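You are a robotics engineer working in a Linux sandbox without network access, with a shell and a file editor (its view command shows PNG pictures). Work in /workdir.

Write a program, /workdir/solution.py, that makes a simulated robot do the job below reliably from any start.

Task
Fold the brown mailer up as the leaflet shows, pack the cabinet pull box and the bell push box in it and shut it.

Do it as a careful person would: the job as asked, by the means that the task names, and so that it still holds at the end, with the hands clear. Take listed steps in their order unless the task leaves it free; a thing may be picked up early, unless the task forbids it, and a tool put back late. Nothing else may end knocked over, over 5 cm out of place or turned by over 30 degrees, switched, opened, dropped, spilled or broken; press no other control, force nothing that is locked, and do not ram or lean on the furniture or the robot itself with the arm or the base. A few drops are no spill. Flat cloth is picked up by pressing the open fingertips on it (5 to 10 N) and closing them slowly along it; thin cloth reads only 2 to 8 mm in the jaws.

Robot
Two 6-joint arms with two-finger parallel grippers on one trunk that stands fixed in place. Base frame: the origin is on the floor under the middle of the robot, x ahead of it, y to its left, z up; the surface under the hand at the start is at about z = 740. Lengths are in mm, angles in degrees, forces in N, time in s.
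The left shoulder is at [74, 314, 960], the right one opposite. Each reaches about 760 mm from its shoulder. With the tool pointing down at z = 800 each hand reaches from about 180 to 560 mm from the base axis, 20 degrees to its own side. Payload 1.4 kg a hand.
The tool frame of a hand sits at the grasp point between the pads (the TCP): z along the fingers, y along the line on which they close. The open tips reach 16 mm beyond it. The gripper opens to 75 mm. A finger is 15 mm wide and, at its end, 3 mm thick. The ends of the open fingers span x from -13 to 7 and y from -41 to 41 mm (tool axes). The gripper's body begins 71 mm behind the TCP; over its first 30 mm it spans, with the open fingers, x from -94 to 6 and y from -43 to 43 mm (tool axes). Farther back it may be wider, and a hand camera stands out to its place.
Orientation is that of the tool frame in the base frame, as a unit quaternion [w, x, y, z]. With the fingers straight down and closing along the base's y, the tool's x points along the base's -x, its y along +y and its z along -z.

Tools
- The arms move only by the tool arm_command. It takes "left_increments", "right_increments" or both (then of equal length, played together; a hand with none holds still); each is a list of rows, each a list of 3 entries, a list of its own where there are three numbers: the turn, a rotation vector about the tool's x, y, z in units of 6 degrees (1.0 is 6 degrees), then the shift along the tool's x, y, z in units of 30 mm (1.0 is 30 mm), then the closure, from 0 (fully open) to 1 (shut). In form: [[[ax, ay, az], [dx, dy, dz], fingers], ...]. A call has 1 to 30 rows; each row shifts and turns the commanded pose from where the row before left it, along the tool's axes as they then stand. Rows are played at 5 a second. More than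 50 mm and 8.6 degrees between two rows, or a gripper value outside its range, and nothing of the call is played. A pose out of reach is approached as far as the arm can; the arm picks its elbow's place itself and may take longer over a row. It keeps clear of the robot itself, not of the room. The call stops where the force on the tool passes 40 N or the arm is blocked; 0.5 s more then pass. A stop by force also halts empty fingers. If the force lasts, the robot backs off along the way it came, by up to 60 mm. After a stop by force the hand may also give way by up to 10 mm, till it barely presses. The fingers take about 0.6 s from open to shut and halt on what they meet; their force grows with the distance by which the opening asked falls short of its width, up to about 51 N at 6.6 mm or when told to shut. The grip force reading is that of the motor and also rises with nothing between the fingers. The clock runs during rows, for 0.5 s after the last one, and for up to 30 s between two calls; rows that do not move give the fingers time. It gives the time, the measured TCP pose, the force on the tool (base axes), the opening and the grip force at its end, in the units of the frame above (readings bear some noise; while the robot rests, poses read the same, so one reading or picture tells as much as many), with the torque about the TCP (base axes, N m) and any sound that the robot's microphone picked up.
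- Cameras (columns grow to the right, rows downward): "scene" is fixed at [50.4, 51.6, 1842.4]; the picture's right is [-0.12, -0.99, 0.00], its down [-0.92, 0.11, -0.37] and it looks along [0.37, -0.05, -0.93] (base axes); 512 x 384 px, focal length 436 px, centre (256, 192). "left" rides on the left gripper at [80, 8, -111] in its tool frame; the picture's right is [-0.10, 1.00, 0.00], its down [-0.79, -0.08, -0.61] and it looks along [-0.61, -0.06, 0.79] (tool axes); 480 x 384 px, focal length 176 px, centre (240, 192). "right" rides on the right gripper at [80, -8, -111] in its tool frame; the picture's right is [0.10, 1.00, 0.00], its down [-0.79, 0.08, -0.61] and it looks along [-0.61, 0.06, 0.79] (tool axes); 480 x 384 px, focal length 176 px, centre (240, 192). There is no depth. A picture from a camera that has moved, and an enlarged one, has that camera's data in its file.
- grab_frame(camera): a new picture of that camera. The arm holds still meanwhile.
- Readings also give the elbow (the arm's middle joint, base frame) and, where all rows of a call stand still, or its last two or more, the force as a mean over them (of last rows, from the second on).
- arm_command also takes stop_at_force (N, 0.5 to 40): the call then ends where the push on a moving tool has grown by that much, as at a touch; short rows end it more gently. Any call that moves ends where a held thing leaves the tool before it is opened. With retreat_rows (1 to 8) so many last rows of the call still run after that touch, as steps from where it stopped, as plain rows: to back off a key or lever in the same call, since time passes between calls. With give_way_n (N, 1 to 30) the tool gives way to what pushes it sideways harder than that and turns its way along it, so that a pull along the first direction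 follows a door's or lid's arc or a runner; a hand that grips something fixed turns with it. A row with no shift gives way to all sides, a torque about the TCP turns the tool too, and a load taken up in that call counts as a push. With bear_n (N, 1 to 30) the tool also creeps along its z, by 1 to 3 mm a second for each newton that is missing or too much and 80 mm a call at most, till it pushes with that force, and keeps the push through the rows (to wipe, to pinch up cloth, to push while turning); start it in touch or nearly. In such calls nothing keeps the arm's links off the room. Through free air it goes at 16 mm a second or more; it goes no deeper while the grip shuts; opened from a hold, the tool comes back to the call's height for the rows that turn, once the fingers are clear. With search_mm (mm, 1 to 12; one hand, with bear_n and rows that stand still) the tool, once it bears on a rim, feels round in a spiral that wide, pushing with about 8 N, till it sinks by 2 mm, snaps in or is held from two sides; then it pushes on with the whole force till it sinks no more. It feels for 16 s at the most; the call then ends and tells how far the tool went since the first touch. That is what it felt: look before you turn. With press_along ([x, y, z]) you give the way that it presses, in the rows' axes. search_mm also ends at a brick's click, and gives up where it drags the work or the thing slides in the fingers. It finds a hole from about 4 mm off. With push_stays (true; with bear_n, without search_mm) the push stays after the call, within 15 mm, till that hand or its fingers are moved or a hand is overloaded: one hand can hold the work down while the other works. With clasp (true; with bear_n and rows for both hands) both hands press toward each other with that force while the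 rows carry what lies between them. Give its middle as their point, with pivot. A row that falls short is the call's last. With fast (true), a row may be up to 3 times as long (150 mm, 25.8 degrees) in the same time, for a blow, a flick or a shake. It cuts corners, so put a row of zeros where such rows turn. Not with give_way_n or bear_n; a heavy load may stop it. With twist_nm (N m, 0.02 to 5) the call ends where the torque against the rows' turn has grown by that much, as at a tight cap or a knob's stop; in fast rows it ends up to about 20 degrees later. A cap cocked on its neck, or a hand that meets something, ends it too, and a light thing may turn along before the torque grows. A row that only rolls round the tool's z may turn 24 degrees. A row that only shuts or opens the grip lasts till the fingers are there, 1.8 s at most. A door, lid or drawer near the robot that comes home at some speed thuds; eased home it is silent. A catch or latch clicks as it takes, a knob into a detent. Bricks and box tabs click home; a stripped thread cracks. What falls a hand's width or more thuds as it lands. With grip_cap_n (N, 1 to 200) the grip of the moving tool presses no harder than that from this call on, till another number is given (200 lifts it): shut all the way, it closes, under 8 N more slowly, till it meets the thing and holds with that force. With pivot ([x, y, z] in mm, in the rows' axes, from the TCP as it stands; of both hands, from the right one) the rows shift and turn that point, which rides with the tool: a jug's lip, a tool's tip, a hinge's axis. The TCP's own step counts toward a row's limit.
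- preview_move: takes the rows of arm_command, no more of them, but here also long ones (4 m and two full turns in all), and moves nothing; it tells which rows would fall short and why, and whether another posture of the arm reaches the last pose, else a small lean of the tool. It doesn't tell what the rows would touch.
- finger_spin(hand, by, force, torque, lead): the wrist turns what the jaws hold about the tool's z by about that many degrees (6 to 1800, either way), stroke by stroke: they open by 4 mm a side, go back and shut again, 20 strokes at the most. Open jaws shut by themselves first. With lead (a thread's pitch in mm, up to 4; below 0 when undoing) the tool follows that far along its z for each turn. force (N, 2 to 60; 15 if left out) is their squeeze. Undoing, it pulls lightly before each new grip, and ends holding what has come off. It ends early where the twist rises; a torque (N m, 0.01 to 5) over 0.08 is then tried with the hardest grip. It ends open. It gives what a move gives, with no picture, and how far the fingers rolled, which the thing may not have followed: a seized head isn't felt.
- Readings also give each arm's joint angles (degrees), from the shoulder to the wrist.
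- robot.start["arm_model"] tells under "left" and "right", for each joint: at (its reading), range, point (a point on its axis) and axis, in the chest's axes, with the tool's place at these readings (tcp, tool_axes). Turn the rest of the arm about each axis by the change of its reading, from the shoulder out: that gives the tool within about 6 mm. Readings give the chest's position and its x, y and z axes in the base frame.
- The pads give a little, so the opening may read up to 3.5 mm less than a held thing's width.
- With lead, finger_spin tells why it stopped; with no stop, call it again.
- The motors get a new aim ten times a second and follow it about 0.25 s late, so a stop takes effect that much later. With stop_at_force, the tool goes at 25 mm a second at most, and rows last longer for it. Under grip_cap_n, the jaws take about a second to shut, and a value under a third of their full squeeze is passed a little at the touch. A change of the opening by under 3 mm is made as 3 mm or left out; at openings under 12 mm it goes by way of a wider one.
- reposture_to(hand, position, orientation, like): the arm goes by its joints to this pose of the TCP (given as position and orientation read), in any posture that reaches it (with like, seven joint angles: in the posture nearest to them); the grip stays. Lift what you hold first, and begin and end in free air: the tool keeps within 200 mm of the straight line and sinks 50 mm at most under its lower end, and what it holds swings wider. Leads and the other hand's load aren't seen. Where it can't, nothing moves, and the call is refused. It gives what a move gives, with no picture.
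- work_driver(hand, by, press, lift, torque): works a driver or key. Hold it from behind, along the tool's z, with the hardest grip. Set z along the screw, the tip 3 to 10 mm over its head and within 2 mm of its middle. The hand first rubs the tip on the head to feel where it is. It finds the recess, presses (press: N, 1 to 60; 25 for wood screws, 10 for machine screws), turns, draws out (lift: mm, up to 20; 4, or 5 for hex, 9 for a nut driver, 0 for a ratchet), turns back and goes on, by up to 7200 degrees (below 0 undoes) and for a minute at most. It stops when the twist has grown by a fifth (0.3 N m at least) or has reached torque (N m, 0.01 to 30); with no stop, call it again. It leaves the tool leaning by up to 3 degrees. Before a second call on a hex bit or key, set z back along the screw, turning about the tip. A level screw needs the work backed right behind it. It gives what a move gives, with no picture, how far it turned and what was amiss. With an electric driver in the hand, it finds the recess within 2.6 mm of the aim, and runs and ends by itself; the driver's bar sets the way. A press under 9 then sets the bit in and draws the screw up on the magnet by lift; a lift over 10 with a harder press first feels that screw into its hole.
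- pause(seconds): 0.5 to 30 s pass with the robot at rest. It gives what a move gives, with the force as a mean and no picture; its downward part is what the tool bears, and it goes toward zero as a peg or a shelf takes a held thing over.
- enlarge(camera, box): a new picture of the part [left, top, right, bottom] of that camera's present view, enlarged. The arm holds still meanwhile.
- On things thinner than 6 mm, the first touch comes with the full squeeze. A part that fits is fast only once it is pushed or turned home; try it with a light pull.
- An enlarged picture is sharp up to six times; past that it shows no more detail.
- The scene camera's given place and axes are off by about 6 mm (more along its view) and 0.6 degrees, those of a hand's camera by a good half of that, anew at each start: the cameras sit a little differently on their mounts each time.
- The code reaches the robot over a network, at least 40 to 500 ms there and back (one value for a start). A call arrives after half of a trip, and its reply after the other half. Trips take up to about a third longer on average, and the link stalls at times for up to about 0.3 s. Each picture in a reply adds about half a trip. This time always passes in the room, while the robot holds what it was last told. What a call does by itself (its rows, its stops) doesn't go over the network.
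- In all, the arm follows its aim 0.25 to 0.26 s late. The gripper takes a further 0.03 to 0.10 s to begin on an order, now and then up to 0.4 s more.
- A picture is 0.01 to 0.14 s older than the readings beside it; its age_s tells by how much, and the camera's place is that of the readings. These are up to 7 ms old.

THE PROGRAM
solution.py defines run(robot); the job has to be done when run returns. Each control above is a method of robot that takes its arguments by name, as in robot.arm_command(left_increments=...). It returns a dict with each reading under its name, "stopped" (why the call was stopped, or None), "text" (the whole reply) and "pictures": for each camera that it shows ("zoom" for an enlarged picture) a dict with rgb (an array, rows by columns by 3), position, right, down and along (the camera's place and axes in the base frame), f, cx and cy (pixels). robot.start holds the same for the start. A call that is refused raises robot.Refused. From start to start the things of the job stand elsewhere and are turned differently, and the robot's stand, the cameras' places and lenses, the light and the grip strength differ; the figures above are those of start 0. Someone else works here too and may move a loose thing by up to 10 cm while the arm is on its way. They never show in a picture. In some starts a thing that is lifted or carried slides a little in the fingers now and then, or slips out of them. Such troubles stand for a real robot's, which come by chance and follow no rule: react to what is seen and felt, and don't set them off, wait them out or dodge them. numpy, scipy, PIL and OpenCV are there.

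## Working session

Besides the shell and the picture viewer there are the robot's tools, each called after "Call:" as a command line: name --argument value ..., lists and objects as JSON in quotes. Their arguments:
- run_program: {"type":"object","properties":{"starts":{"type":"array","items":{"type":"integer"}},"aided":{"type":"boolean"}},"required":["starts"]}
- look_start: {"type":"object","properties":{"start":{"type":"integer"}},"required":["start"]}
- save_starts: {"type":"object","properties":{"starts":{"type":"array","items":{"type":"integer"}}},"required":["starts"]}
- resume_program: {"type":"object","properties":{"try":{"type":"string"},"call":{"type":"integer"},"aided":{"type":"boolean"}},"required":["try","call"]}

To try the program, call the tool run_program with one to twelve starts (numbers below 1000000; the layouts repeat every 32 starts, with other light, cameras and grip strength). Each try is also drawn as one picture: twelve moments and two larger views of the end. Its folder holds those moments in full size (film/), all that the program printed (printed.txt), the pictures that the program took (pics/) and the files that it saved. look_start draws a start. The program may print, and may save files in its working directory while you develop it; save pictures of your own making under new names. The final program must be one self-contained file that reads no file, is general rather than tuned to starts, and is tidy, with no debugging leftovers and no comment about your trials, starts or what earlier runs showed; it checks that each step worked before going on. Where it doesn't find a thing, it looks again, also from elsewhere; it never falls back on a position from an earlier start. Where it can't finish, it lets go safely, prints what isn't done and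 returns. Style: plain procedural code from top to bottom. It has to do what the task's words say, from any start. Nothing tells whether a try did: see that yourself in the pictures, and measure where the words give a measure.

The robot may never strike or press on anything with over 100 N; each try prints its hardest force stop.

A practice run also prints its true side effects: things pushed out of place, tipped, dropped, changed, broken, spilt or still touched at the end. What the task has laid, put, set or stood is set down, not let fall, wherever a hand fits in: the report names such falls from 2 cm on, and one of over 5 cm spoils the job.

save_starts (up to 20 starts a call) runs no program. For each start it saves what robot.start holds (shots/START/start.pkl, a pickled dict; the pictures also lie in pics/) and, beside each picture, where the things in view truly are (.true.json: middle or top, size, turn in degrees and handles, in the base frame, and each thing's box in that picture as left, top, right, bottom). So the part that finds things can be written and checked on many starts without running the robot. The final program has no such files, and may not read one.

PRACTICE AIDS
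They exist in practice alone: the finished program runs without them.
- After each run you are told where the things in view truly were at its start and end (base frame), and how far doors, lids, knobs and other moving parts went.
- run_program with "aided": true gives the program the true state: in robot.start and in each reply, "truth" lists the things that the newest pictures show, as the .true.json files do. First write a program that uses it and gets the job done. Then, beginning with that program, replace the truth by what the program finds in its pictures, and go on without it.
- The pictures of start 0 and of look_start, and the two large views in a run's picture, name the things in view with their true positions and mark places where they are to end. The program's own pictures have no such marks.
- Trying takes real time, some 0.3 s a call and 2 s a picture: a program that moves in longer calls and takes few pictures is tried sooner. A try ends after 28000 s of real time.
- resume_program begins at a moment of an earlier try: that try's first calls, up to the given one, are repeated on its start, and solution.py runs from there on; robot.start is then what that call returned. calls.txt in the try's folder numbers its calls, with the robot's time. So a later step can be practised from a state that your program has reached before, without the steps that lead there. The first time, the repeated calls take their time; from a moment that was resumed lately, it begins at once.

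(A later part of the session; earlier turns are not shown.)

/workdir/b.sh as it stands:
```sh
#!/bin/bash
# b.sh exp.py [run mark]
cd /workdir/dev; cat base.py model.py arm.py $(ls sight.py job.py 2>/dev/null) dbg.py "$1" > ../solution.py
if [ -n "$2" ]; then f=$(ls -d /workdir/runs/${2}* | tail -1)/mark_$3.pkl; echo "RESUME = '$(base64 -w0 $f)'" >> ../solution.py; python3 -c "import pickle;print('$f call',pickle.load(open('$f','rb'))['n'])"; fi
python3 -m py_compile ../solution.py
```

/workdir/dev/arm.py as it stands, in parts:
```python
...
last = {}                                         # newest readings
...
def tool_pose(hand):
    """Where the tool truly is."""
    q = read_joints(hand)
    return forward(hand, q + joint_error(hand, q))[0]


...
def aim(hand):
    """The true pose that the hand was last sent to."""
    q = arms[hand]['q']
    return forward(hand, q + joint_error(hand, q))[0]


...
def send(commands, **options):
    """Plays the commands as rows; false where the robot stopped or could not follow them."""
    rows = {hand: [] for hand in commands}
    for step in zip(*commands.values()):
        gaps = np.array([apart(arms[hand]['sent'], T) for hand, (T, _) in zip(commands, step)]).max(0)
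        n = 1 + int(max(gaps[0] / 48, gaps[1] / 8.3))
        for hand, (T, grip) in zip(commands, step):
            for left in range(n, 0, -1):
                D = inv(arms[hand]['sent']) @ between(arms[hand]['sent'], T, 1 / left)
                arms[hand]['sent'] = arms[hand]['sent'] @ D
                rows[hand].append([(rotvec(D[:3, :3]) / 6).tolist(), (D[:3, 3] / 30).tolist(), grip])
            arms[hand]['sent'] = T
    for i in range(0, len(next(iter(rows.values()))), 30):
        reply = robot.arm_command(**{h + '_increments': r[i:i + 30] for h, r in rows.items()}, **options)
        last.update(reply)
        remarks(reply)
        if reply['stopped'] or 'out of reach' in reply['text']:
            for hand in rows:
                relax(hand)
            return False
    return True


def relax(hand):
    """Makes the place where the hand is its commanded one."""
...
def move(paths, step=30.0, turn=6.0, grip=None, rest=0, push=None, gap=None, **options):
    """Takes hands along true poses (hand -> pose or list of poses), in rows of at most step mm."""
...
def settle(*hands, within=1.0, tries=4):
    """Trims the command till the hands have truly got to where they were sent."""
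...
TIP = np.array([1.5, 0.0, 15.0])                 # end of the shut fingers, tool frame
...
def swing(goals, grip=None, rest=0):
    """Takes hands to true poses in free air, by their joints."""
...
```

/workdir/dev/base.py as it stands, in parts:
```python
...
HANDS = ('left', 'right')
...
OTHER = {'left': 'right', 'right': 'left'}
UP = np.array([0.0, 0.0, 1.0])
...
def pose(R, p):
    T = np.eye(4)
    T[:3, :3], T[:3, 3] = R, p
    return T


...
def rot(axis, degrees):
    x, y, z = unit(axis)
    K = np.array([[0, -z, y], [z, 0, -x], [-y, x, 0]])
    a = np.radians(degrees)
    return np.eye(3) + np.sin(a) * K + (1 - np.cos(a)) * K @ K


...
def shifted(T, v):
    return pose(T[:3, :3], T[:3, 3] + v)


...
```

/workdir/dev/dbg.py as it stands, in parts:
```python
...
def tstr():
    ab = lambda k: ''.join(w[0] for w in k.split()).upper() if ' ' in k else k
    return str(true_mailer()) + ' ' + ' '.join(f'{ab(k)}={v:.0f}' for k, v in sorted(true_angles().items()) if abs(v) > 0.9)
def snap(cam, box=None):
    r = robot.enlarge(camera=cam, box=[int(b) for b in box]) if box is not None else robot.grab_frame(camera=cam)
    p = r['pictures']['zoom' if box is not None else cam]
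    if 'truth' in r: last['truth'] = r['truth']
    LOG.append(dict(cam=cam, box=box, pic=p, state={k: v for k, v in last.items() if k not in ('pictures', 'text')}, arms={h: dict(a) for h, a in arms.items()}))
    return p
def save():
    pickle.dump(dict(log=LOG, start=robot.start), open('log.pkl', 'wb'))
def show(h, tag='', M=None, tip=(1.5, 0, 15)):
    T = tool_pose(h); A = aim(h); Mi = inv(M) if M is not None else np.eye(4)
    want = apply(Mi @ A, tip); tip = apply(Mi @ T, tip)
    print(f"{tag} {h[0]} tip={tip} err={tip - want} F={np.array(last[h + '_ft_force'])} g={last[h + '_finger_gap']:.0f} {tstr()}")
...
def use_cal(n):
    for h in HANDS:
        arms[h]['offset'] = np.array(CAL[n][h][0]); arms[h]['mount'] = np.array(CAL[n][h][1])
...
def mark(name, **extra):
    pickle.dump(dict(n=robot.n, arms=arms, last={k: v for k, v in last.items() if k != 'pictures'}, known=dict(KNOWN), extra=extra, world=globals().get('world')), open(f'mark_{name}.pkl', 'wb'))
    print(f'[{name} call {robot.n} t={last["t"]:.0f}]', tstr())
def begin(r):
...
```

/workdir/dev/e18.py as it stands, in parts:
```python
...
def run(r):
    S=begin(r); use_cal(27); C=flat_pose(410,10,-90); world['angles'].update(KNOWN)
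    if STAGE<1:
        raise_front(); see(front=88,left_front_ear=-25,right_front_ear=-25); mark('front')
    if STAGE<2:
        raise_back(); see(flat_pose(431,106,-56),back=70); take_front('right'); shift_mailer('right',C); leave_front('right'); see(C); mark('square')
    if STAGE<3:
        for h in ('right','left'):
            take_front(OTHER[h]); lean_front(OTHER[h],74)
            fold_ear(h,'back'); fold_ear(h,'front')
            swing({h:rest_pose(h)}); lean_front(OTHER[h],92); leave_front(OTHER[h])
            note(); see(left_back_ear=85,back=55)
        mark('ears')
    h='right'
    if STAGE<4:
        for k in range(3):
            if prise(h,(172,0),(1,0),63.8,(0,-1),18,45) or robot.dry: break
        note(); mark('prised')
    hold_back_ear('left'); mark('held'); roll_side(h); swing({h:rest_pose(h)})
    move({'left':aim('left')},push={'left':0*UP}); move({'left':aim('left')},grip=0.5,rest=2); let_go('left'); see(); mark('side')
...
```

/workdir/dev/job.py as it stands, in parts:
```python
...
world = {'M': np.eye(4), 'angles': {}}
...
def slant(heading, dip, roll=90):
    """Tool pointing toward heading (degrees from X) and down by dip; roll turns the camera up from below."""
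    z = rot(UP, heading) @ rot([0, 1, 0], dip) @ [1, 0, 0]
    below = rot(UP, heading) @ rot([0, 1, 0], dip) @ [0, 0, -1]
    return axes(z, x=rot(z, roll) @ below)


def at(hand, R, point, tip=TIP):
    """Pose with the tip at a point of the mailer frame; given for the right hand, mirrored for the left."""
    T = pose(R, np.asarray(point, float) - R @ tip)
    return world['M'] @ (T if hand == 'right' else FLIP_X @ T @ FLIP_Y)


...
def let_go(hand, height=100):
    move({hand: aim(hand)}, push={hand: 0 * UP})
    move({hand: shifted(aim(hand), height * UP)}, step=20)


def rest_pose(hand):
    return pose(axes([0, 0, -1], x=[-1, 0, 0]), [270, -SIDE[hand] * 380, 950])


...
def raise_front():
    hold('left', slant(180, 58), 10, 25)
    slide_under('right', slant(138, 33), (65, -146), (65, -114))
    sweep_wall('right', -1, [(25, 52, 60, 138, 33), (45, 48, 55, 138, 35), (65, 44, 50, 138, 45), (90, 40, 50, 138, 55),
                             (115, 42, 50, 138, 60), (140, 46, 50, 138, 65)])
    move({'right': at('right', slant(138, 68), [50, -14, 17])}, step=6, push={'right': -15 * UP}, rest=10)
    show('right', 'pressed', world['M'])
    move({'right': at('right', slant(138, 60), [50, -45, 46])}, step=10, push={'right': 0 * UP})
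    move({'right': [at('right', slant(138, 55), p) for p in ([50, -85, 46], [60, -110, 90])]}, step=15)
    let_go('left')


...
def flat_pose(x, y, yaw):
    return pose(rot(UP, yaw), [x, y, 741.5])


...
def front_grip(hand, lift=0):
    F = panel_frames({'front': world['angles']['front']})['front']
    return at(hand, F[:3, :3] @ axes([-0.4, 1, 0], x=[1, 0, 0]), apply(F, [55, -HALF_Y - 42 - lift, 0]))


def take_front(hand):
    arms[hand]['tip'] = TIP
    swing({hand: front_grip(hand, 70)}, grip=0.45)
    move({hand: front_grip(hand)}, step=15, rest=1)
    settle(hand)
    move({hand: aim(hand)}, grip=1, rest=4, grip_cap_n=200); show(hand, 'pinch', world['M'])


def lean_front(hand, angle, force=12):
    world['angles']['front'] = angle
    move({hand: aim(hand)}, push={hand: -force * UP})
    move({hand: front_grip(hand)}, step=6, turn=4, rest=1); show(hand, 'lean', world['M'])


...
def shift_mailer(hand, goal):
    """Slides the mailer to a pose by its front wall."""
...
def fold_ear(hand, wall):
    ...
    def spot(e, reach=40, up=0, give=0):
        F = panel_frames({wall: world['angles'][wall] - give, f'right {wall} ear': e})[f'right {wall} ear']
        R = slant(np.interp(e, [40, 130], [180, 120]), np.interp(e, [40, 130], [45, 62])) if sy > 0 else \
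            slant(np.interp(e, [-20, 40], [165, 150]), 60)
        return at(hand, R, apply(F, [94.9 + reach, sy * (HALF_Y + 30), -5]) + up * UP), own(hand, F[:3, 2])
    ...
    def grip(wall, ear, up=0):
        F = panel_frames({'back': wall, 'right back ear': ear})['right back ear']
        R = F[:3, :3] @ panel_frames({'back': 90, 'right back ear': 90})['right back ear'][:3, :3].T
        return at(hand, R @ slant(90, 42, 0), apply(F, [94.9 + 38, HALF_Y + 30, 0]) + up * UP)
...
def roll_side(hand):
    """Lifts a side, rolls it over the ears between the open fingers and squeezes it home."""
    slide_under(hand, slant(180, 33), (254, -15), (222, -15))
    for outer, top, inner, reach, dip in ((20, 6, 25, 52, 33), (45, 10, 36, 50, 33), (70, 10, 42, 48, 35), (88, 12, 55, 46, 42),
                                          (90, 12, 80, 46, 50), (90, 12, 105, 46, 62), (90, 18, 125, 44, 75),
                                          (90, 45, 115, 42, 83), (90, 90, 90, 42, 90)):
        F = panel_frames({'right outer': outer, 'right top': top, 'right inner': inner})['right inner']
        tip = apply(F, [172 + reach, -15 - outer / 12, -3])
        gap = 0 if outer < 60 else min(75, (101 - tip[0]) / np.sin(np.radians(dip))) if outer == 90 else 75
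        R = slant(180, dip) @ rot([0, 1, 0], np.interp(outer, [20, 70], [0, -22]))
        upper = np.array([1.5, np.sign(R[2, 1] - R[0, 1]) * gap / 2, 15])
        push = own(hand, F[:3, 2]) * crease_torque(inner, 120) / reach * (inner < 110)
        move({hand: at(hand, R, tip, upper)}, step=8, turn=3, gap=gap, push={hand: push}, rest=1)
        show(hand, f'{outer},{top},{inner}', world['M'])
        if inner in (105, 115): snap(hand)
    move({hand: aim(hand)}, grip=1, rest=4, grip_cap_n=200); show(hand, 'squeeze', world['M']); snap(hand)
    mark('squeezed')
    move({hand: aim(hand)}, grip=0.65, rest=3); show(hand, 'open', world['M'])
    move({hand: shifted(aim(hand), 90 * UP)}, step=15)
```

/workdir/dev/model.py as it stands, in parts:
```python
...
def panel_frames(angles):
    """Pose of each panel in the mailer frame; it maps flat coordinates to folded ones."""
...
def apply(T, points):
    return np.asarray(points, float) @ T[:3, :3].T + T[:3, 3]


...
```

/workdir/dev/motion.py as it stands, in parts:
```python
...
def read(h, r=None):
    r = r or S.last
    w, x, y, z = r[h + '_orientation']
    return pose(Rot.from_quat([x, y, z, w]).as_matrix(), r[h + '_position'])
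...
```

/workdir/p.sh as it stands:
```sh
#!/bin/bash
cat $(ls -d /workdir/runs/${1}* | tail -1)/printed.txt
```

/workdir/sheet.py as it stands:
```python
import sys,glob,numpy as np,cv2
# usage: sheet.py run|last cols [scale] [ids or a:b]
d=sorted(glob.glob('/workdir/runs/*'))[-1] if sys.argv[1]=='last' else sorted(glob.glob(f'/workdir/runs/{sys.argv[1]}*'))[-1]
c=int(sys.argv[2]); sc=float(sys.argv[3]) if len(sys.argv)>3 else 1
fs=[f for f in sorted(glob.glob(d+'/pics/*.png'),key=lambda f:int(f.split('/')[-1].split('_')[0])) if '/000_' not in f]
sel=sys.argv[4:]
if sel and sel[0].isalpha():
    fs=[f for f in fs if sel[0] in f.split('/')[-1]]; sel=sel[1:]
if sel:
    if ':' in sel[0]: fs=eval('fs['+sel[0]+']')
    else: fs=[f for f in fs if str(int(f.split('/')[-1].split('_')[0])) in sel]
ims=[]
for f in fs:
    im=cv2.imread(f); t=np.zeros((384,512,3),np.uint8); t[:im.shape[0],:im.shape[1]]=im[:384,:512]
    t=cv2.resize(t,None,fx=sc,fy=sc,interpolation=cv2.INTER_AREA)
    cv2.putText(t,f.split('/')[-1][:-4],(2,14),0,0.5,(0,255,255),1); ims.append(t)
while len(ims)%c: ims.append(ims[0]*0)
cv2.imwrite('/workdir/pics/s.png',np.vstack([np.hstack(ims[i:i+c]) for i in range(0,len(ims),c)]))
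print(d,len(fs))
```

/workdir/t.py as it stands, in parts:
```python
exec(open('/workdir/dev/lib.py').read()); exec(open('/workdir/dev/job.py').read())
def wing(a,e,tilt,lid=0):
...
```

```bash
cd /workdir; ./p.sh | cut -c1-170 | grep -v "^[0-9]* [lr] tip" | head -24; python3 sheet.py last 3 1 right
```

```text
under r tip=[  63.9 -133.     1.1] err=[ -1.1 -19.    0.1] F=[ -9.8 -12.3  10.8] g=0 417,108,741,-59,0 front=20 LW=18 RFE=-2
pressed r tip=[ 48.8 -13.4  19.8] err=[-1.2  0.6  2.8] F=[-3. -3. 17.] g=0 417,108,741,-58,0 front=161 LFE=-76 RFE=-76
see 418,107,742,-58,0 front=87 LFE=-37 LW=18 RFE=-32
[front call 105 t=195] 418,107,742,-58,0 front=87 LFE=-37 LW=18 RFE=-32
in l tip=[-117.7  192.7   12.2] err=[-7.3  0.7 -1.3] F=[ 5.1  6.4 -2.2] g=28 418,107,741,-58,0 front=87 LFE=-37 LW=18 RFE=-32
pinch l tip=[-113.6  191.5   11.4] err=[-3.2 -0.5 -2.1] F=[ 4.4  5.2 -0.2] g=2 418,107,741,-58,0 front=87 LFE=-37 LW=28 RFE=-32
alone l tip=[-117.5   57.7  127.8] err=[-3.8  3.7 -2.6] F=[-0.1  1.5 10.1] g=2 418,107,742,-58,0 back=86 LW=-8 lid=9 RFE=-32
back l tip=[-114.7   87.6  128.6] err=[-0.7  0.4  0.7] F=[-0.2 -1.  -2. ] g=2 427,105,742,-56,0 back=79 LBE=-1 RFE=-32
see 427,105,741,-56,0 back=70 front=86 LBE=-1 LFE=-37 LW=-1 RFE=-32
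pinch r tip=[ 56.6 -62.9  40.3] err=[ 1.6  1.4 -1.6] F=[3.7 2.9 0. ] g=2 427,104,742,-57,0 back=70 front=86 LBE=-1 LFE=-37 RBE=-1 RFE=-32
see 408,11,741,-90,0 LBE=-1 LFE=-37 LW=-1 RBE=-1 RFE=-32
[square call 148 t=277] 408,11,741,-90,0 LBE=-1 LFE=-37 LW=-1 RBE=-1 RFE=-32
pinch l tip=[-56.3 -66.1  40.4] err=[-1.3 -1.8 -1.5] F=[ 1.8 -1.2 -0.7] g=2 410,11,742,-90,0 back=63 front=86 LBE=-1 LFE=-37 LW=-1 lid=-1 RBE=-1 RFE=-32
lean l tip=[-55.8 -83.3  39.3] err=[ -0.8 -10.3  -1.1] F=[ 2.1 -1.8 12. ] g=2 400,9,742,-91,0 back=63 front=76 LBE=-1 LFE=-28 LW=-1 lid=-1 RBE=-1 RFE=-28
back ear r tip=[56.4 77.6 34. ] err=[0.9 9.5 3.6] F=[-6.7 -1.7  2. ] g=0 398,10,742,-90,0 back=37 front=77 LFE=-23 lid=-1 RBE=168
  >> stopped in row 6 (right hand): the force on the tool passed its limit at 42 N (the readings are from after the stop); the commanded pose is now the measured one
front ear r tip=[ 61.4 -59.   28.3] err=[ 5.9  2.6 -2.9] F=[ 7.3 -2.6 -0.5] g=0 404,17,742,-89,0 back=50 front=76 LBE=-1 LFE=-29 RBE=94 RFE=162
lean l tip=[-46.5 -49.8  50.2] err=[ 8.5 10.2  8.2] F=[-5.1  2.4  1.5] g=2 422,0,747,-90,5 back=51 front=85 LBE=-1 LFE=-28 LW=-1 lid=-1 RBE=94 RFE=92
see 431,-16,742,-91,1 LFE=-29 LW=-1 RBE=94 RFE=92
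pinch r tip=[ 54.6 -71.9  39.8] err=[-0.4  0.5 -0.7] F=[ 2.9  3.6 -0.8] g=2 432,-16,743,-91,1 back=52 front=74 LFE=-29 lid=-1 RBE=94 RFE=92
lean r tip=[ 54.7 -78.1  36.6] err=[-0.3 -5.  -3.8] F=[ 2.1  1.7 11. ] g=2 429,-16,742,-91,0 back=52 front=75 LFE=-26 lid=-1 RBE=94 RFE=92
back ear l tip=[-28.2 115.9  86.8] err=[27.3 38.8 59.9] F=[-6.7  4.2  0.8] g=0 433,-24,742,-94,0 back=56 front=74 LW=-1 RBE=94 RFE=92
front ear l tip=[-30.1 -51.3  62. ] err=[25.3 10.3 30.9] F=[ 4.8 -1.6 -1.8] g=0 433,-24,742,-94,0 back=56 front=74 LFE=-17 RBE=94 RFE=92
lean r tip=[ 59.2 -61.9  38.2] err=[ 4.2 -1.9 -3.8] F=[-5.  -3.1 12.5] g=2 433,-24,741,-94,0 back=56 front=92 LFE=-28 RBE=94 RFE=92
/workdir/runs/034_start27 3
```

View /workdir/pics/s.png

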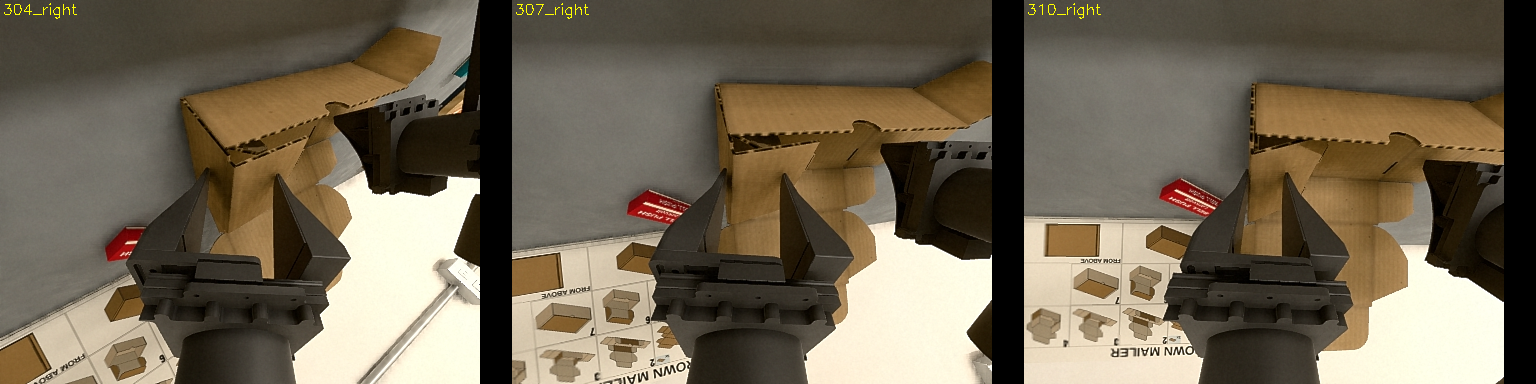

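```bash
cd /workdir; grep -n "" runs/034_start27/calls.txt | sed -n '163,176p' | cut -c1-260
```

```text
163:163 302.8 s arm_command
164:164 304.4 s arm_command
165:165 305.8 s arm_command
166:166 309.0 s arm_command
167:167 312.0 s arm_command
168:168 313.4 s arm_command
169:169 315.0 s arm_command
170:170 317.2 s arm_command
171:171 318.1 s reposture_to
172:172 320.1 s arm_command
173:173 321.6 s arm_command
174:174 323.0 s arm_command
175:175 324.4 s arm_command
176:176 325.8 s arm_command
```

```bash
cd /workdir; python3 - <<'E'
from PIL import Image
S=Image.new('RGB',(1500,480))
for i,(n,b) in enumerate((('304',(170,80,370,272)),('307',(180,70,380,262)),('310',(190,70,390,262)))):
    S.paste(Image.open(f'runs/034_start27/pics/{n}_right.png').convert('RGB').crop(b).resize((500,480),Image.LANCZOS).point(lambda v:255*(v/255)**0.6),(i*500,0))
S.save('pics/s.png')
E
```

```text
(no output)
```

View /workdir/pics/s.png

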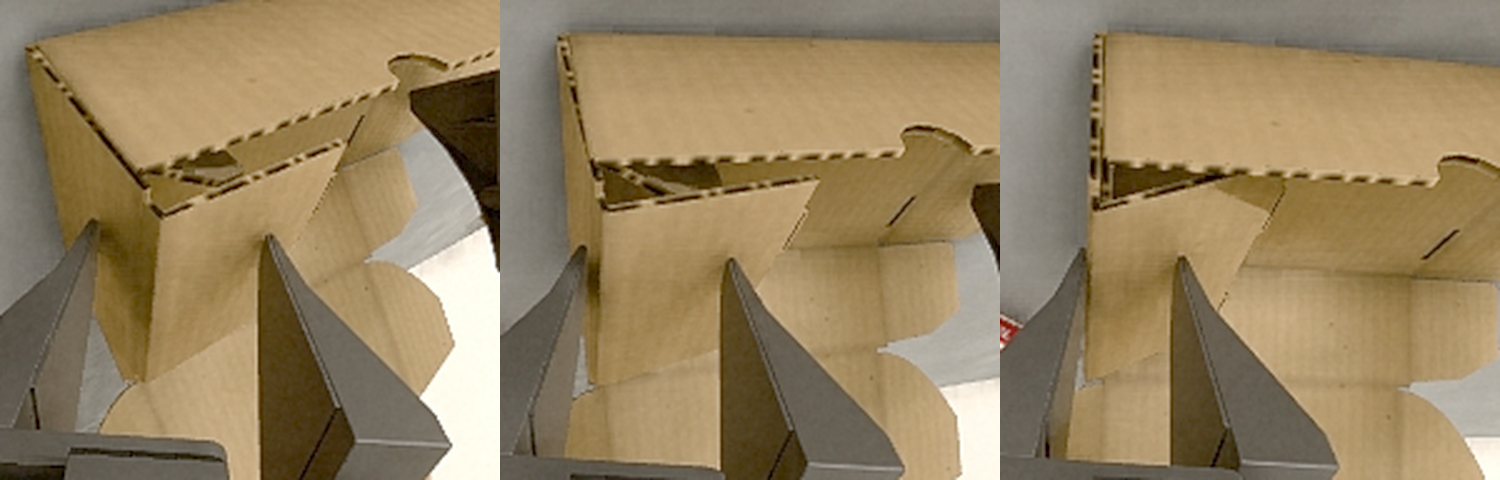

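```bash
cd /workdir
python3 - <<'E'
s=open('dev/arm.py').read()
s=s.replace("""            for hand in rows:
                relax(hand)""","""            for hand in HANDS if reply['stopped'] else rows:
                relax(hand)""")
open('dev/arm.py','w').write(s)
s=open('dev/job.py').read()
s=s.replace("""def lean_front(hand, angle, force=12):
    world['angles']['front'] = angle
    move({hand: aim(hand)}, push={hand: -force * UP})
    move({hand: front_grip(hand)}, step=6, turn=4, rest=1); show(hand, 'lean', world['M'])
""","""def follow(hand, grip):
    \"\"\"Moves the believed place of the mailer by as much as the hand that grips it is off its grip.\"\"\"
    world['M'] = shifted(world['M'], (apply(tool_pose(hand), TIP) - apply(grip, TIP)) * [1, 1, 0])


def lean_front(hand, angle, force=12):
    world['angles']['front'] = angle
    move({hand: aim(hand)}, push={hand: -force * UP})
    move({hand: front_grip(hand)}, step=6, turn=4, rest=1); show(hand, 'lean', world['M'])
    follow(hand, front_grip(hand))
    move({hand: front_grip(hand)})
""")
s=s.replace("slant(np.interp(e, [-20, 40], [165, 150]), 60)","slant(np.interp(e, [-20, 40], [170, 150]), 60, np.interp(e, [-20, 60], [55, 90]))")
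a=s.index("    for outer, top, inner"); b=s.index("        R = slant(180, dip) @")
s=s[:a]+'''    for outer, top, inner, reach, dip in ((20, 6, 25, 52, 33), (45, 10, 36, 50, 33), (68, 10, 42, 48, 35), (80, 12, 58, 46, 42),
                                          (83, 12, 85, 46, 50), (84, 12, 110, 46, 62), (85, 18, 130, 44, 75),
                                          (87, 45, 118, 42, 83), (90, 90, 90, 42, 90)):
        F = panel_frames({'right outer': outer, 'right top': top, 'right inner': inner})['right inner']
        tip = apply(F, [172 + reach, -15 - outer / 12, -3])
        wall = 101 + 38 / np.tan(np.radians(outer))
        gap = 0 if outer < 60 else min(75, (wall - tip[0]) / np.sin(np.radians(dip))) if outer > 75 else 75
'''+s[b:]
s=s.replace("(inner < 110)","(inner < 115)").replace("if inner in (105, 115)","if inner in (110, 118)")
s=s.replace("push={'right': -15 * UP}, rest=10)","push={'right': -15 * UP}, rest=40)")
open('dev/job.py','w').write(s)
s=open('dev/e18.py').read()
s=s.replace("flat_pose(410,10,-90)","flat_pose(435,10,-90)").replace("take_front(OTHER[h]); lean_front","take_front(OTHER[h]); shift_mailer(OTHER[h],C); lean_front").replace("STAGE=0","STAGE=2")
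open('dev/e18.py','w').write(s)
E
./b.sh e18.py 034 square; python3 dry.py 27 | cut -c1-200 | grep -v "tip=\|^see" | head -40
```

```text
/workdir/runs/034_start27/mark_square.pkl call 148
[ears call 224 t=421] 408,11,741,-90,0 LBE=-1 LFE=-37 LW=-1 RBE=-1 RFE=-32
  prise 0.0 0.0 408,11,741,-90,0 LBE=-1 LFE=-37 LW=-1 RBE=-1 RFE=-32
[prised call 234 t=441] 408,11,741,-90,0 LBE=-1 LFE=-37 LW=-1 RBE=-1 RFE=-32
[held call 239 t=453] 408,11,741,-90,0 LBE=-1 LFE=-37 LW=-1 RBE=-1 RFE=-32
[squeezed call 255 t=480] 408,11,741,-90,0 LBE=-1 LFE=-37 LW=-1 RBE=-1 RFE=-32
[side call 264 t=496] 408,11,741,-90,0 LBE=-1 LFE=-37 LW=-1 RBE=-1 RFE=-32
dry ok, t= 495.9
```

Call:
resume_program --try "034_start27" --call 148 --aided true

```text
start 27: the program ran to its end; ended at 505 s after 127 calls; force stops 0; side effects: none; picture: runs/035_start27/film.png
truly, at the start (base frame, mm): brown mailer middle [400.0, 18.0, 741.0], turned -85.0 degrees; cabinet pull box middle [483.0, 303.0, 750.0], turned 154.0 degrees; brown mailer inside top [404.0, 18.0, 743.0], turned -85.0 degrees; bell push box middle [556.0, -218.0, 750.0], turned -144.0 degrees; brown mailer left inner wall middle [384.0, 223.0, 741.0], turned to 0.0 degrees (shut 90.0, open 0.0); brown mailer right inner wall middle [417.0, -186.0, 741.0], turned to 0.0 degrees (shut 90.0, open 0.0); brown mailer left wall top middle [387.0, 186.0, 741.0], turned to 0.0 degrees (shut 90.0, open 0.0); brown mailer right wall top middle [414.0, -150.0, 741.0], turned to 0.0 degrees (shut 90.0, open 0.0); leaflet middle [755.0, -404.0, 873.0], turned -91.0 degrees; brown mailer left outer wall middle [390.0, 150.0, 741.0], turned to 0.0 degrees (shut 90.0, open 0.0); brown mailer right front ear middle [317.0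, -112.0, 741.0], turned to -0.0 degrees (shut 90.0, open 0.0)
truly, at the end (base frame, mm): brown mailer middle [451.0, -16.0, 741.0], turned -81.0 degrees; cabinet pull box middle [403.0, 520.0, 750.0], turned -180.0 degrees; brown mailer inside top [455.0, -16.0, 743.0], turned -81.0 degrees; bell push box middle [558.0, -218.0, 750.0], turned -144.0 degrees; brown mailer left inner wall middle [418.0, 186.0, 742.0], turned to -0.0 degrees (shut 90.0, open 0.0); brown mailer left wall top middle [423.0, 150.0, 742.0], turned to 0.0 degrees (shut 90.0, open 0.0); brown mailer right wall top middle [473.0, -155.0, 796.0], turned to 53.2 degrees (shut 90.0, open 0.0); brown mailer right inner wall middle [469.0, -129.0, 820.0], turned to 38.0 degrees (shut 90.0, open 0.0); brown mailer right front ear middle [431.0, -116.0, 775.0], turned to 89.5 degrees (shut 90.0, open 0.0); brown mailer left outer wall middle [429.0, 114.0, 742.0], turned to 0.1 degrees (shut 90.0, open 0.0); brown mailer right outer wall middle [470.0, -135.0, 767.0], turned to 49.7 degrees (shut 90.0, open 0.0); brown mailer left front ear middle [401.0, 70.0, 775.0], turned to 93.1 degrees (shut 90.0, open 0.0); brown mailer left back ear middle [486.0, 104.0, 779.0], turned to 49.6 degrees (shut 90.0, open 0.0); brown mailer left lid wing middle [543.0, 112.0, 859.0], turned to -3.9 degrees (shut 90.0, open 0.0); brown mailer right back ear middle [514.0, -103.0, 782.0], turned to 89.2 degrees (shut 90.0, open 0.0); brown mailer front wall middle [389.0, -26.0, 775.0], turned to 87.7 degrees (shut 90.0, open 0.0)
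truly, parts that move: brown mailer left inner wall turns from 90 (shut) to 0 (open) degrees: 0 at the start, 0 to 0 on the way, -0 at the end; brown mailer right inner wall turns from 90 (shut) to 0 (open) degrees: 0 at the start, 0 to 71 on the way, 38 at the end; brown mailer left wall top turns from 90 (shut) to 0 (open) degrees: 0 at the start, 0 to 0 on the way, 0 at the end; brown mailer right wall top turns from 90 (shut) to 0 (open) degrees: 0 at the start, -0.6 to 98.2 on the way, 53.2 at the end; brown mailer left outer wall turns from 90 (shut) to 0 (open) degrees: 0 at the start, 0 to 1.3 on the way, 0.1 at the end; brown mailer right front ear turns from 90 (shut) to 0 (open) degrees: -0 at the start, -75.7 to 167.3 on the way, 89.5 at the end; brown mailer left back ear turns from 90 (shut) to 0 (open) degrees: 0.1 at the start, -5.3 to 87 on the way, 49.6 at the end; brown mailer left front ear turns from 90 (shut) to 0 (open) degrees: 0 at the start, -75.7 to 166.7 on the way, 93.1 at the end
8 LFE=93 LW=-4 RBE=93 RFE=95 RI=16
upright l tip=[-94.3  19.5  27.4] err=[ 0.6 -3.5 -2. ] F=[-3.6  3.2 23.6] g=2 443,-2,742,-88,0 back=90 front=88 LBE=85 LFE=94 LW=-4 RFE=95 RI=16
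[held call 246 t=458] 443,-2,742,-88,0 back=90 front=88 LBE=85 LFE=94 LW=-4 RFE=95 RI=16
under r tip=[225.  -16.9   1. ] err=[ 3.  -1.9  0. ] F=[ 3.9 -6.2 -0.1] g=0 443,-2,742,-88,0 back=90 front=88 LBE=85 LFE=94 LW=-4 RI=16
20,6,25 r tip=[202.5 -19.2  57.6] err=[ 0.2 -2.6 -6.9] F=[ 4.1 -3.8 -4.2] g=0 444,-2,744,-88,1 back=90 front=88 LBE=86 LFE=95 LO=1 LW=-4 RFE=95 RI=28 RO=15 RT=6
45,10,36 r tip=[151.9 -20.5  99.8] err=[ 0.3 -1.7 -3.2] F=[ 5.1 -3.8 -2.4] g=0 444,-2,744,-88,1 back=90 LBE=86 LFE=95 LO=1 LW=-4 RFE=95 RI=36 RO=44 RT=10
68,10,42 r tip=[122.1 -27.4  79.2] err=[-2.7 -6.7 -1.9] F=[ 3.5 -1.9 -1.1] g=74 443,-2,743,-88,1 back=90 LBE=86 LFE=95 LO=1 LW=-4 RBE=93 RFE=95 RI=34 RO=74 RT=8
80,12,58 r tip=[ 89.4 -26.4  73.6] err=[-0.1 -4.8 -4.5] F=[-1.1 -1.9 -1.5] g=54 444,-2,743,-88,1 back=90 front=88 LBE=86 LFE=95 LW=-4 RBE=93 RFE=95 RI=43 RO=90 RT=14
83,12,85 r tip=[ 83.2 -25.8  52.3] err=[ 0.5 -3.9 -4.7] F=[-4.1 -1.6  3.7] g=61 444,-2,743,-88,1 back=90 front=88 LBE=86 LFE=95 LW=-4 RBE=93 RFE=95 RI=50 RO=90 RT=43
84,12,110 r tip=[ 87.7 -24.6  37.8] err=[ 4.3 -2.6 -6.7] F=[-4.2 -2.3  4.1] g=49 444,-2,742,-88,0 back=90 front=88 LBE=86 LFE=95 LW=-4 RBE=93 RFE=95 RI=52 RO=90 RT=74
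85,18,130 r tip=[ 88.8 -22.9  36.7] err=[-0.2 -0.8  0.8] F=[-5.  -3.6  1.7] g=32 444,-2,742,-88,1 back=90 front=88 LBE=86 LFE=95 LW=-4 RBE=91 RFE=91 RI=52 RO=89 RT=92
87,45,118 r tip=[ 91.7 -22.8  33.9] err=[ 0.2 -0.5  1.8] F=[-5.1 -4.4  2.8] g=23 444,-2,742,-88,0 back=90 front=88 LBE=86 LFE=95 LW=-4 RBE=90 RFE=90 RI=60 RO=89 RT=98
90,90,90 r tip=[ 94.5 -22.   32.9] err=[-0.2  0.5  7.9] F=[-5.9 -4.1  6.4] g=20 444,-2,742,-88,0 back=90 front=88 LBE=86 LFE=95 LW=-4 RBE=90 RFE=90 RI=65 RO=89 RT=97
squeeze r tip=[ 94.3 -21.5  33.7] err=[-0.4  1.   8.7] F=[-5.9 -5.3  6.2] g=19 444,-1,742,-88,0 back=90 front=88 LBE=86 LFE=95 LW=-4 RBE=90 RFE=90 RI=71 RO=90 RT=92
[squeezed call 266 t=489] 444,-1,742,-88,0 back=90 front=88 LBE=86 LFE=95 LW=-4 RBE=90 RFE=90 RI=71 RO=90 RT=92
open r tip=[ 96.8 -20.5  29.3] err=[2.1 2.  4.3] F=[-2.9 -1.   3.8] g=26 444,-1,741,-88,0 back=90 front=88 LBE=86 LFE=95 LW=-4 RBE=90 RFE=90 RI=70 RO=89 RT=94
see 451,-16,741,-81,0 front=88 LBE=50 LFE=93 LW=-4 RBE=89 RFE=90 RI=38 RO=50 RT=53
[side call 275 t=505] 451,-16,741,-81,0 front=88 LBE=50 LFE=93 LW=-4 RBE=89 RFE=90 RI=38 RO=50 RT=53
```

```bash
cd /workdir; ./p.sh | cut -c1-170 | head -20; python3 sheet.py last 3 1 right
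```

```text
pinch l tip=[-55.2 -64.1  42. ] err=[-0.2  0.2  0.1] F=[-0.4  1.3 -0.4] g=2 411,11,742,-90,0 back=63 front=86 LBE=-1 LFE=-37 LW=-1 lid=-1 RBE=-1 RFE=-32
lean l tip=[-54.2 -82.   40.2] err=[ 0.8 -8.9 -0.2] F=[ 1.6 -3.6 11.6] g=2 427,6,742,-91,0 back=63 front=76 LBE=-1 LFE=-29 LW=-1 lid=-1 RBE=-1 RFE=-27
back ear r tip=[57.3 75.9 34.2] err=[1.8 7.8 3.7] F=[-7.  -2.5  2.5] g=0 421,6,742,-91,0 back=41 front=76 LFE=-20 lid=-1 RBE=166 RFE=-23
front ear r tip=[ 62.5 -57.2  30.4] err=[ 7.   4.5 -0.8] F=[ 6.2 -1.5 -0.4] g=0 425,9,742,-89,0 back=51 front=75 LBE=-1 LFE=-20 RBE=93 RFE=167
lean l tip=[-54.9 -64.6  39.7] err=[ 0.1 -4.6 -2.2] F=[-5.8  3.2 12.7] g=2 426,8,741,-89,0 back=51 front=92 LBE=-1 LFE=-28 LW=-1 lid=-1 RBE=93 RFE=95
see 425,8,742,-90,0 front=88 LBE=-1 LFE=-28 LW=-1 RBE=93 RFE=95
pinch r tip=[ 55.4 -63.1  41.2] err=[ 0.4  0.3 -0.8] F=[ 0.3 -0.1  3.3] g=2 425,8,741,-90,0 back=52 front=88 LBE=-1 LFE=-28 lid=-1 RBE=93 RFE=95
lean r tip=[ 55.7 -77.   38.9] err=[ 0.7 -4.  -1.5] F=[ 2.4 -0.4 10.5] g=2 433,11,742,-90,1 back=52 front=75 LBE=-1 LFE=-28 lid=-1 RBE=93 RFE=95
back ear l tip=[-80.   88.4  23.7] err=[-24.6  10.9  -3. ] F=[-6.  6.  3.] g=0 440,-2,743,-95,1 back=65 front=74 LBE=87 LW=-3 lid=-1 RBE=93 RFE=95
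front ear l tip=[-61.5 -53.7  32.1] err=[-6.   7.9  0.9] F=[ 7.5  3.1 -0.3] g=0 436,1,742,-93,0 back=70 front=73 LBE=48 LFE=164 RBE=93 RFE=95
lean r tip=[ 60.5 -59.7  40.4] err=[ 5.5  0.3 -1.6] F=[-3.9 -2.7 12.3] g=2 436,1,742,-93,0 back=70 front=92 LBE=48 LFE=93 RBE=93 RFE=95
see 434,2,741,-91,0 LBE=48 LFE=93 LW=-3 RBE=93 RFE=95
[ears call 228 t=419] 434,2,741,-91,0 LBE=48 LFE=93 LW=-3 RBE=93 RFE=95
  prise 66.4 59.9 434,1,742,-91,0 back=68 front=88 LBE=47 LFE=93 RBE=123 RFE=95 RI=46
[prised call 240 t=445] 434,3,742,-91,0 back=66 front=88 LFE=93 RBE=93 RFE=95 RI=16
pinch l tip=[-119.4   49.8   39. ] err=[1.2 2.  0.3] F=[ 0.3 -0.1  2.2] g=2 434,4,742,-93,0 back=66 LBE=48 LFE=93 LW=-4 RBE=93 RFE=95 RI=16
upright l tip=[-94.3  19.5  27.4] err=[ 0.6 -3.5 -2. ] F=[-3.6  3.2 23.6] g=2 443,-2,742,-88,0 back=90 front=88 LBE=85 LFE=94 LW=-4 RFE=95 RI=16
[held call 246 t=458] 443,-2,742,-88,0 back=90 front=88 LBE=85 LFE=94 LW=-4 RFE=95 RI=16
under r tip=[225.  -16.9   1. ] err=[ 3.  -1.9  0. ] F=[ 3.9 -6.2 -0.1] g=0 443,-2,742,-88,0 back=90 front=88 LBE=85 LFE=94 LW=-4 RI=16
20,6,25 r tip=[202.5 -19.2  57.6] err=[ 0.2 -2.6 -6.9] F=[ 4.1 -3.8 -4.2] g=0 444,-2,744,-88,1 back=90 front=88 LBE=86 LFE=95 LO=1 LW=-4 RFE=95 RI=28 RO=15 RT=6
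/workdir/runs/035_start27 3
```

View /workdir/pics/s.png

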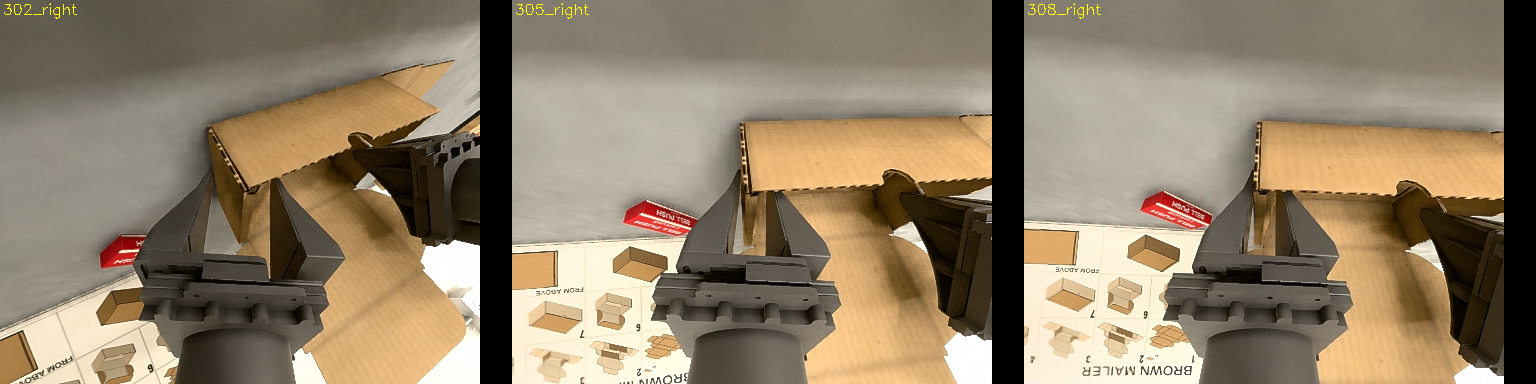

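```bash
cd /workdir; ls runs/035_start27/film; sed -n '196,212p' runs/035_start27/calls.txt | tr '\n' ';'; grep -i -n "sound\|click\|>>" runs/035_start27/printed.txt
```

```text
00_154s.png
01_176s.png
02_210s.png
03_234s.png
04_260s.png
05_277s.png
06_325s.png
07_350s.png
08_389s.png
09_419s.png
10_491s.png
11_505s.png
196 362.5 s arm_command;197 363.3 s arm_command;198 366.8 s arm_command;199 367.9 s arm_command;200 369.1 s arm_command;201 370.5 s arm_command;202 372.1 s arm_command;203 373.9 s arm_command;204 375.5 s arm_command;205 376.9 s arm_command;206 380.1 s arm_command;207 383.2 s arm_command;208 384.6 s arm_command;209 387.0 s arm_command;210 388.8 s arm_command;211 390.6 s arm_command;212 392.4 s arm_command;
```

```bash
cd /workdir
cat > dev/e19.py <<'E'
def run(r):
    S=begin(r); use_cal(27); h='right'; M=world['M']
    def P(z,dip=90,x=95): return at(h, slant(180,dip)@rot([0,1,0],-22), [x,-20,z])
    def sq(tag,n=6): move({h:aim(h)},grip=1,rest=n,grip_cap_n=200); show(h,tag,M); print('    grip',last[h+'_finger_force'], last[h+'_finger_gap'])
    sq('long',15)
    move({h:P(36)},step=4,rest=2); show(h,'unload',M)
    move({h:aim(h)},gap=32,rest=2); show(h,'open',M)
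    move({h:P(13,x=89)},step=5,rest=2); show(h,'deep',M)
    move({h:P(13)},gap=12,step=1.5,rest=2); show(h,'closing',M)
    sq('deep squeeze'); snap(h); snap('left')
    move({h:P(13,98)},turn=2,rest=2); show(h,'tilt in',M)
    move({h:P(13,82)},turn=2,rest=2); show(h,'tilt out',M)
    move({h:P(13)},turn=2,rest=2); show(h,'level',M)
    move({h:aim(h)},gap=30,rest=3); show(h,'open',M); snap(h)
    mark('tried')
E
./b.sh e19.py 035 squeezed; python3 dry.py 27 | cut -c1-200 | grep -v "tip=\|^see" | tail -4
```

```text
/workdir/runs/035_start27/mark_squeezed.pkl call 266
    grip 57.7 0.0
    grip 57.7 0.0
[tried call 279 t=510] 444,-1,742,-88,0 back=90 front=88 LBE=86 LFE=95 LW=-4 RBE=90 RFE=90 RI=71 RO=90 RT=92
dry ok, t= 510.0
```

Call:
resume_program --try "035_start27" --call 266 --aided true

```text
start 27: the program ran to its end; ended at 512 s after 15 calls; force stops 0; side effects: return mailer left back ear is still touched; picture: runs/036_start27/film.png
truly, at the start (base frame, mm): brown mailer middle [400.0, 18.0, 741.0], turned -85.0 degrees; cabinet pull box middle [483.0, 303.0, 750.0], turned 154.0 degrees; brown mailer inside top [404.0, 18.0, 743.0], turned -85.0 degrees; bell push box middle [556.0, -218.0, 750.0], turned -144.0 degrees; brown mailer left inner wall middle [384.0, 223.0, 741.0], turned to 0.0 degrees (shut 90.0, open 0.0); brown mailer right inner wall middle [417.0, -186.0, 741.0], turned to 0.0 degrees (shut 90.0, open 0.0); brown mailer left wall top middle [387.0, 186.0, 741.0], turned to 0.0 degrees (shut 90.0, open 0.0); brown mailer right wall top middle [414.0, -150.0, 741.0], turned to 0.0 degrees (shut 90.0, open 0.0); leaflet middle [755.0, -404.0, 873.0], turned -91.0 degrees; brown mailer left outer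 wall middle [390.0, 150.0, 741.0], turned to 0.0 degrees (shut 90.0, open 0.0); brown mailer right front ear middle [317.0, -112.0, 741.0], turned to -0.0 degrees (shut 90.0, open 0.0)
truly, at the end (base frame, mm): brown mailer middle [446.0, -2.0, 743.0], turned -88.0 degrees; cabinet pull box middle [403.0, 520.0, 750.0], turned -180.0 degrees; brown mailer inside top [450.0, -2.0, 744.0], turned -88.0 degrees; bell push box middle [558.0, -218.0, 750.0], turned -144.0 degrees; brown mailer right front ear middle [413.0, -98.0, 775.0], turned to 89.6 degrees (shut 90.0, open 0.0); brown mailer left back ear middle [476.0, 96.0, 776.0], turned to 85.6 degrees (shut 90.0, open 0.0); brown mailer right inner wall middle [448.0, -93.0, 778.0], turned to 102.5 degrees (shut 90.0, open 0.0); brown mailer right outer wall middle [448.0, -100.0, 776.0], turned to 89.7 degrees (shut 90.0, open 0.0); brown mailer left front ear middle [407.0, 90.0, 776.0], turned to 93.1 degrees (shut 90.0, open 0.0); brown mailer left outer wall middle [441.0, 130.0, 743.0], turned to 0.7 degrees (shut 90.0, open 0.0); brown mailer right wall top middle [448.0, -97.0, 810.0], turned to 76.7 degrees (shut 90.0, open 0.0); brown mailer left wall top middle [440.0, 167.0, 744.0], turned to 0.0 degrees (shut 90.0, open 0.0); brown mailer front wall middle [382.0, -4.0, 775.0], turned to 87.9 degrees (shut 90.0, open 0.0); brown mailer left lid wing middle [506.0, 112.0, 871.0], turned to -3.9 degrees (shut 90.0, open 0.0); brown mailer back wall middle [507.0, 0.0, 777.0], turned to 89.2 degrees (shut 90.0, open 0.0); brown mailer left inner wall middle [439.0, 203.0, 744.0], turned to -0.0 degrees (shut 90.0, open 0.0)
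truly, parts that move: brown mailer left inner wall turns from 90 (shut) to 0 (open) degrees: 0 at the start, 0 to 0 on the way, -0 at the end; brown mailer right inner wall turns from 90 (shut) to 0 (open) degrees: 0 at the start, 0 to 109.6 on the way, 102.5 at the end; brown mailer left wall top turns from 90 (shut) to 0 (open) degrees: 0 at the start, 0 to 0 on the way, 0 at the end; brown mailer right wall top turns from 90 (shut) to 0 (open) degrees: 0 at the start, -0.6 to 98.2 on the way, 76.7 at the end; brown mailer left outer wall turns from 90 (shut) to 0 (open) degrees: 0 at the start, 0 to 1.3 on the way, 0.7 at the end; brown mailer right front ear turns from 90 (shut) to 0 (open) degrees: -0 at the start, -32.3 to 167.3 on the way, 89.6 at the end; brown mailer left front ear turns from 90 (shut) to 0 (open) degrees: -37.3 at the start, -37.3 to 166.7 on the way, 93.1 at the end; brown mailer right outer wall turns from 90 (shut) to 0 (open) degrees: 0 at the start, -0.5 to 90.4 on the way, 89.7 at the end
long r tip=[ 94.3 -21.1  34.1] err=[-0.4  1.4  9.1] F=[-6.4 -5.2  7.7] g=18 444,-1,742,-88,0 back=90 front=88 LBE=86 LFE=95 LW=-4 RBE=90 RFE=90 RI=75 RO=90 RT=89
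    grip 55.2 18.5
unload r tip=[ 95.5 -19.6  37.3] err=[0.5 0.4 1.3] F=[-0.2 -0.3 -0.5] g=17 445,-1,743,-88,1 back=90 front=88 LBE=86 LFE=96 LO=1 LW=-4 RBE=90 RFE=90 RI=81 RO=90 RT=85
open r tip=[ 98.8 -19.7  37.4] err=[3.8 0.3 1.4] F=[-2.2  1.4 -1.7] g=32 445,-1,743,-88,1 back=90 front=88 LBE=86 LFE=96 LO=1 LW=-4 RBE=90 RFE=90 RI=75 RO=89 RT=85
deep r tip=[ 94.8 -18.6  14.7] err=[5.8 1.4 1.7] F=[-0.4 -1.1  2.9] g=32 445,-1,742,-88,0 back=90 front=88 LBE=86 LFE=95 LW=-4 RBE=90 RFE=90 RI=75 RO=89 RT=90
  >> stopped in row 6 (right hand): the held thing left the tool; the commanded pose is now the measured one
closing r tip=[ 98.  -18.2  14.6] err=[-0.5 -0.4  0. ] F=[-0.7 -0.9  0.7] g=11 445,-1,742,-88,0 back=90 front=88 LBE=86 LFE=95 LW=-4 RBE=90 RFE=90 RI=110 RO=90 RT=69
deep squeeze r tip=[ 97.2 -19.7  14.1] err=[-1.3 -1.9 -0.4] F=[-1.5 -1.1  0.8] g=9 444,0,742,-89,0 back=89 front=88 LBE=86 LFE=93 LW=-4 RBE=90 RFE=90 RI=104 RO=90 RT=77
    grip 53.1 8.7
tilt in r tip=[ 85.2 -21.4  17.2] err=[-9.8 -1.4  4.2] F=[-7.1 -6.4  4.6] g=9 446,10,743,-90,1 back=90 front=88 LBE=90 LFE=93 LO=1 LW=-4 RBE=90 RFE=90 RI=102 RO=90 RT=78
tilt out r tip=[ 99.2 -23.1  14.5] err=[ 4.2 -3.1  1.5] F=[3.6 8.5 2.2] g=9 444,-3,745,-91,2 back=90 front=88 LBE=87 LFE=93 LW=-4 RBE=90 RFE=90 RI=107 RO=90 RT=73
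level r tip=[ 94.9 -24.1  13.5] err=[-0.1 -4.1  0.5] F=[-5.2 -4.3  0.9] g=8 443,0,743,-90,1 back=90 front=88 LBE=87 LFE=94 LW=-4 RBE=90 RFE=90 RI=104 RO=90 RT=76
open r tip=[ 94.4 -22.2  13.7] err=[-0.6 -2.2  0.7] F=[-4.1 -2.8  3. ] g=30 446,-2,743,-88,1 back=89 front=88 LBE=86 LFE=93 LW=-4 RBE=90 RFE=90 RI=102 RO=90 RT=77
[tried call 281 t=512] 446,-2,743,-88,1 back=89 front=88 LBE=86 LFE=93 LW=-4 RBE=90 RFE=90 RI=102 RO=90 RT=77
```

```bash
cd /workdir
cat > dev/e19.py <<'E'
def run(r):
    S=begin(r); use_cal(27); h='right'; world['M']=M=flat_pose(446,-2,-88.3)
    def P(z,x=94): return at(h, slant(180,90)@rot([0,1,0],-22), [x,-10,z])
    move({h:shifted(aim(h),75*UP)},step=15); show(h,'up',M)
    move({'left':aim('left')},push={'left':0*UP}); move({'left':aim('left')},grip=0.5,rest=2); let_go('left'); swing({'left':rest_pose('left')})
    snap('scene'); print(tstr())
    move({h:P(80)},grip=1,rest=3); settle(h); show(h,'over',M)
    for f in (3,8,14,22):
        move({h:P(68)},step=4,push={h:-f*UP},rest=2); show(h,'press %d'%f,M)
    print(last['text'][-700:] if 'truth' not in last['text'] else last['text'].split('truth')[0][-300:]); print([k for k in last if not k.startswith(('left_','right_'))])
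    move({h:P(68)},push={h:0*UP}); move({h:P(140)},step=15); show(h,'off',M)
    swing({h:rest_pose(h)}); snap('scene'); snap('left'); print(tstr()); mark('pressed')
E
./b.sh e19.py 036 tried; python3 dry.py 27 | cut -c1-200 | grep -v "tip=\|^see" | tail -4
```

```text
/workdir/runs/036_start27/mark_tried.pkl call 281
['stopped', 'text', 't', 'chest position', 'chest axes', 'truth', 'arm_model', "left joints allow a turn about the tool's z of", "right joints allow a turn about the tool's z of", 'stopped in row 6 (r
446,-2,743,-88,1 back=89 front=88 LBE=86 LFE=93 LW=-4 RBE=90 RFE=90 RI=102 RO=90 RT=77
[pressed call 298 t=537] 446,-2,743,-88,1 back=89 front=88 LBE=86 LFE=93 LW=-4 RBE=90 RFE=90 RI=102 RO=90 RT=77
dry ok, t= 537.2
```

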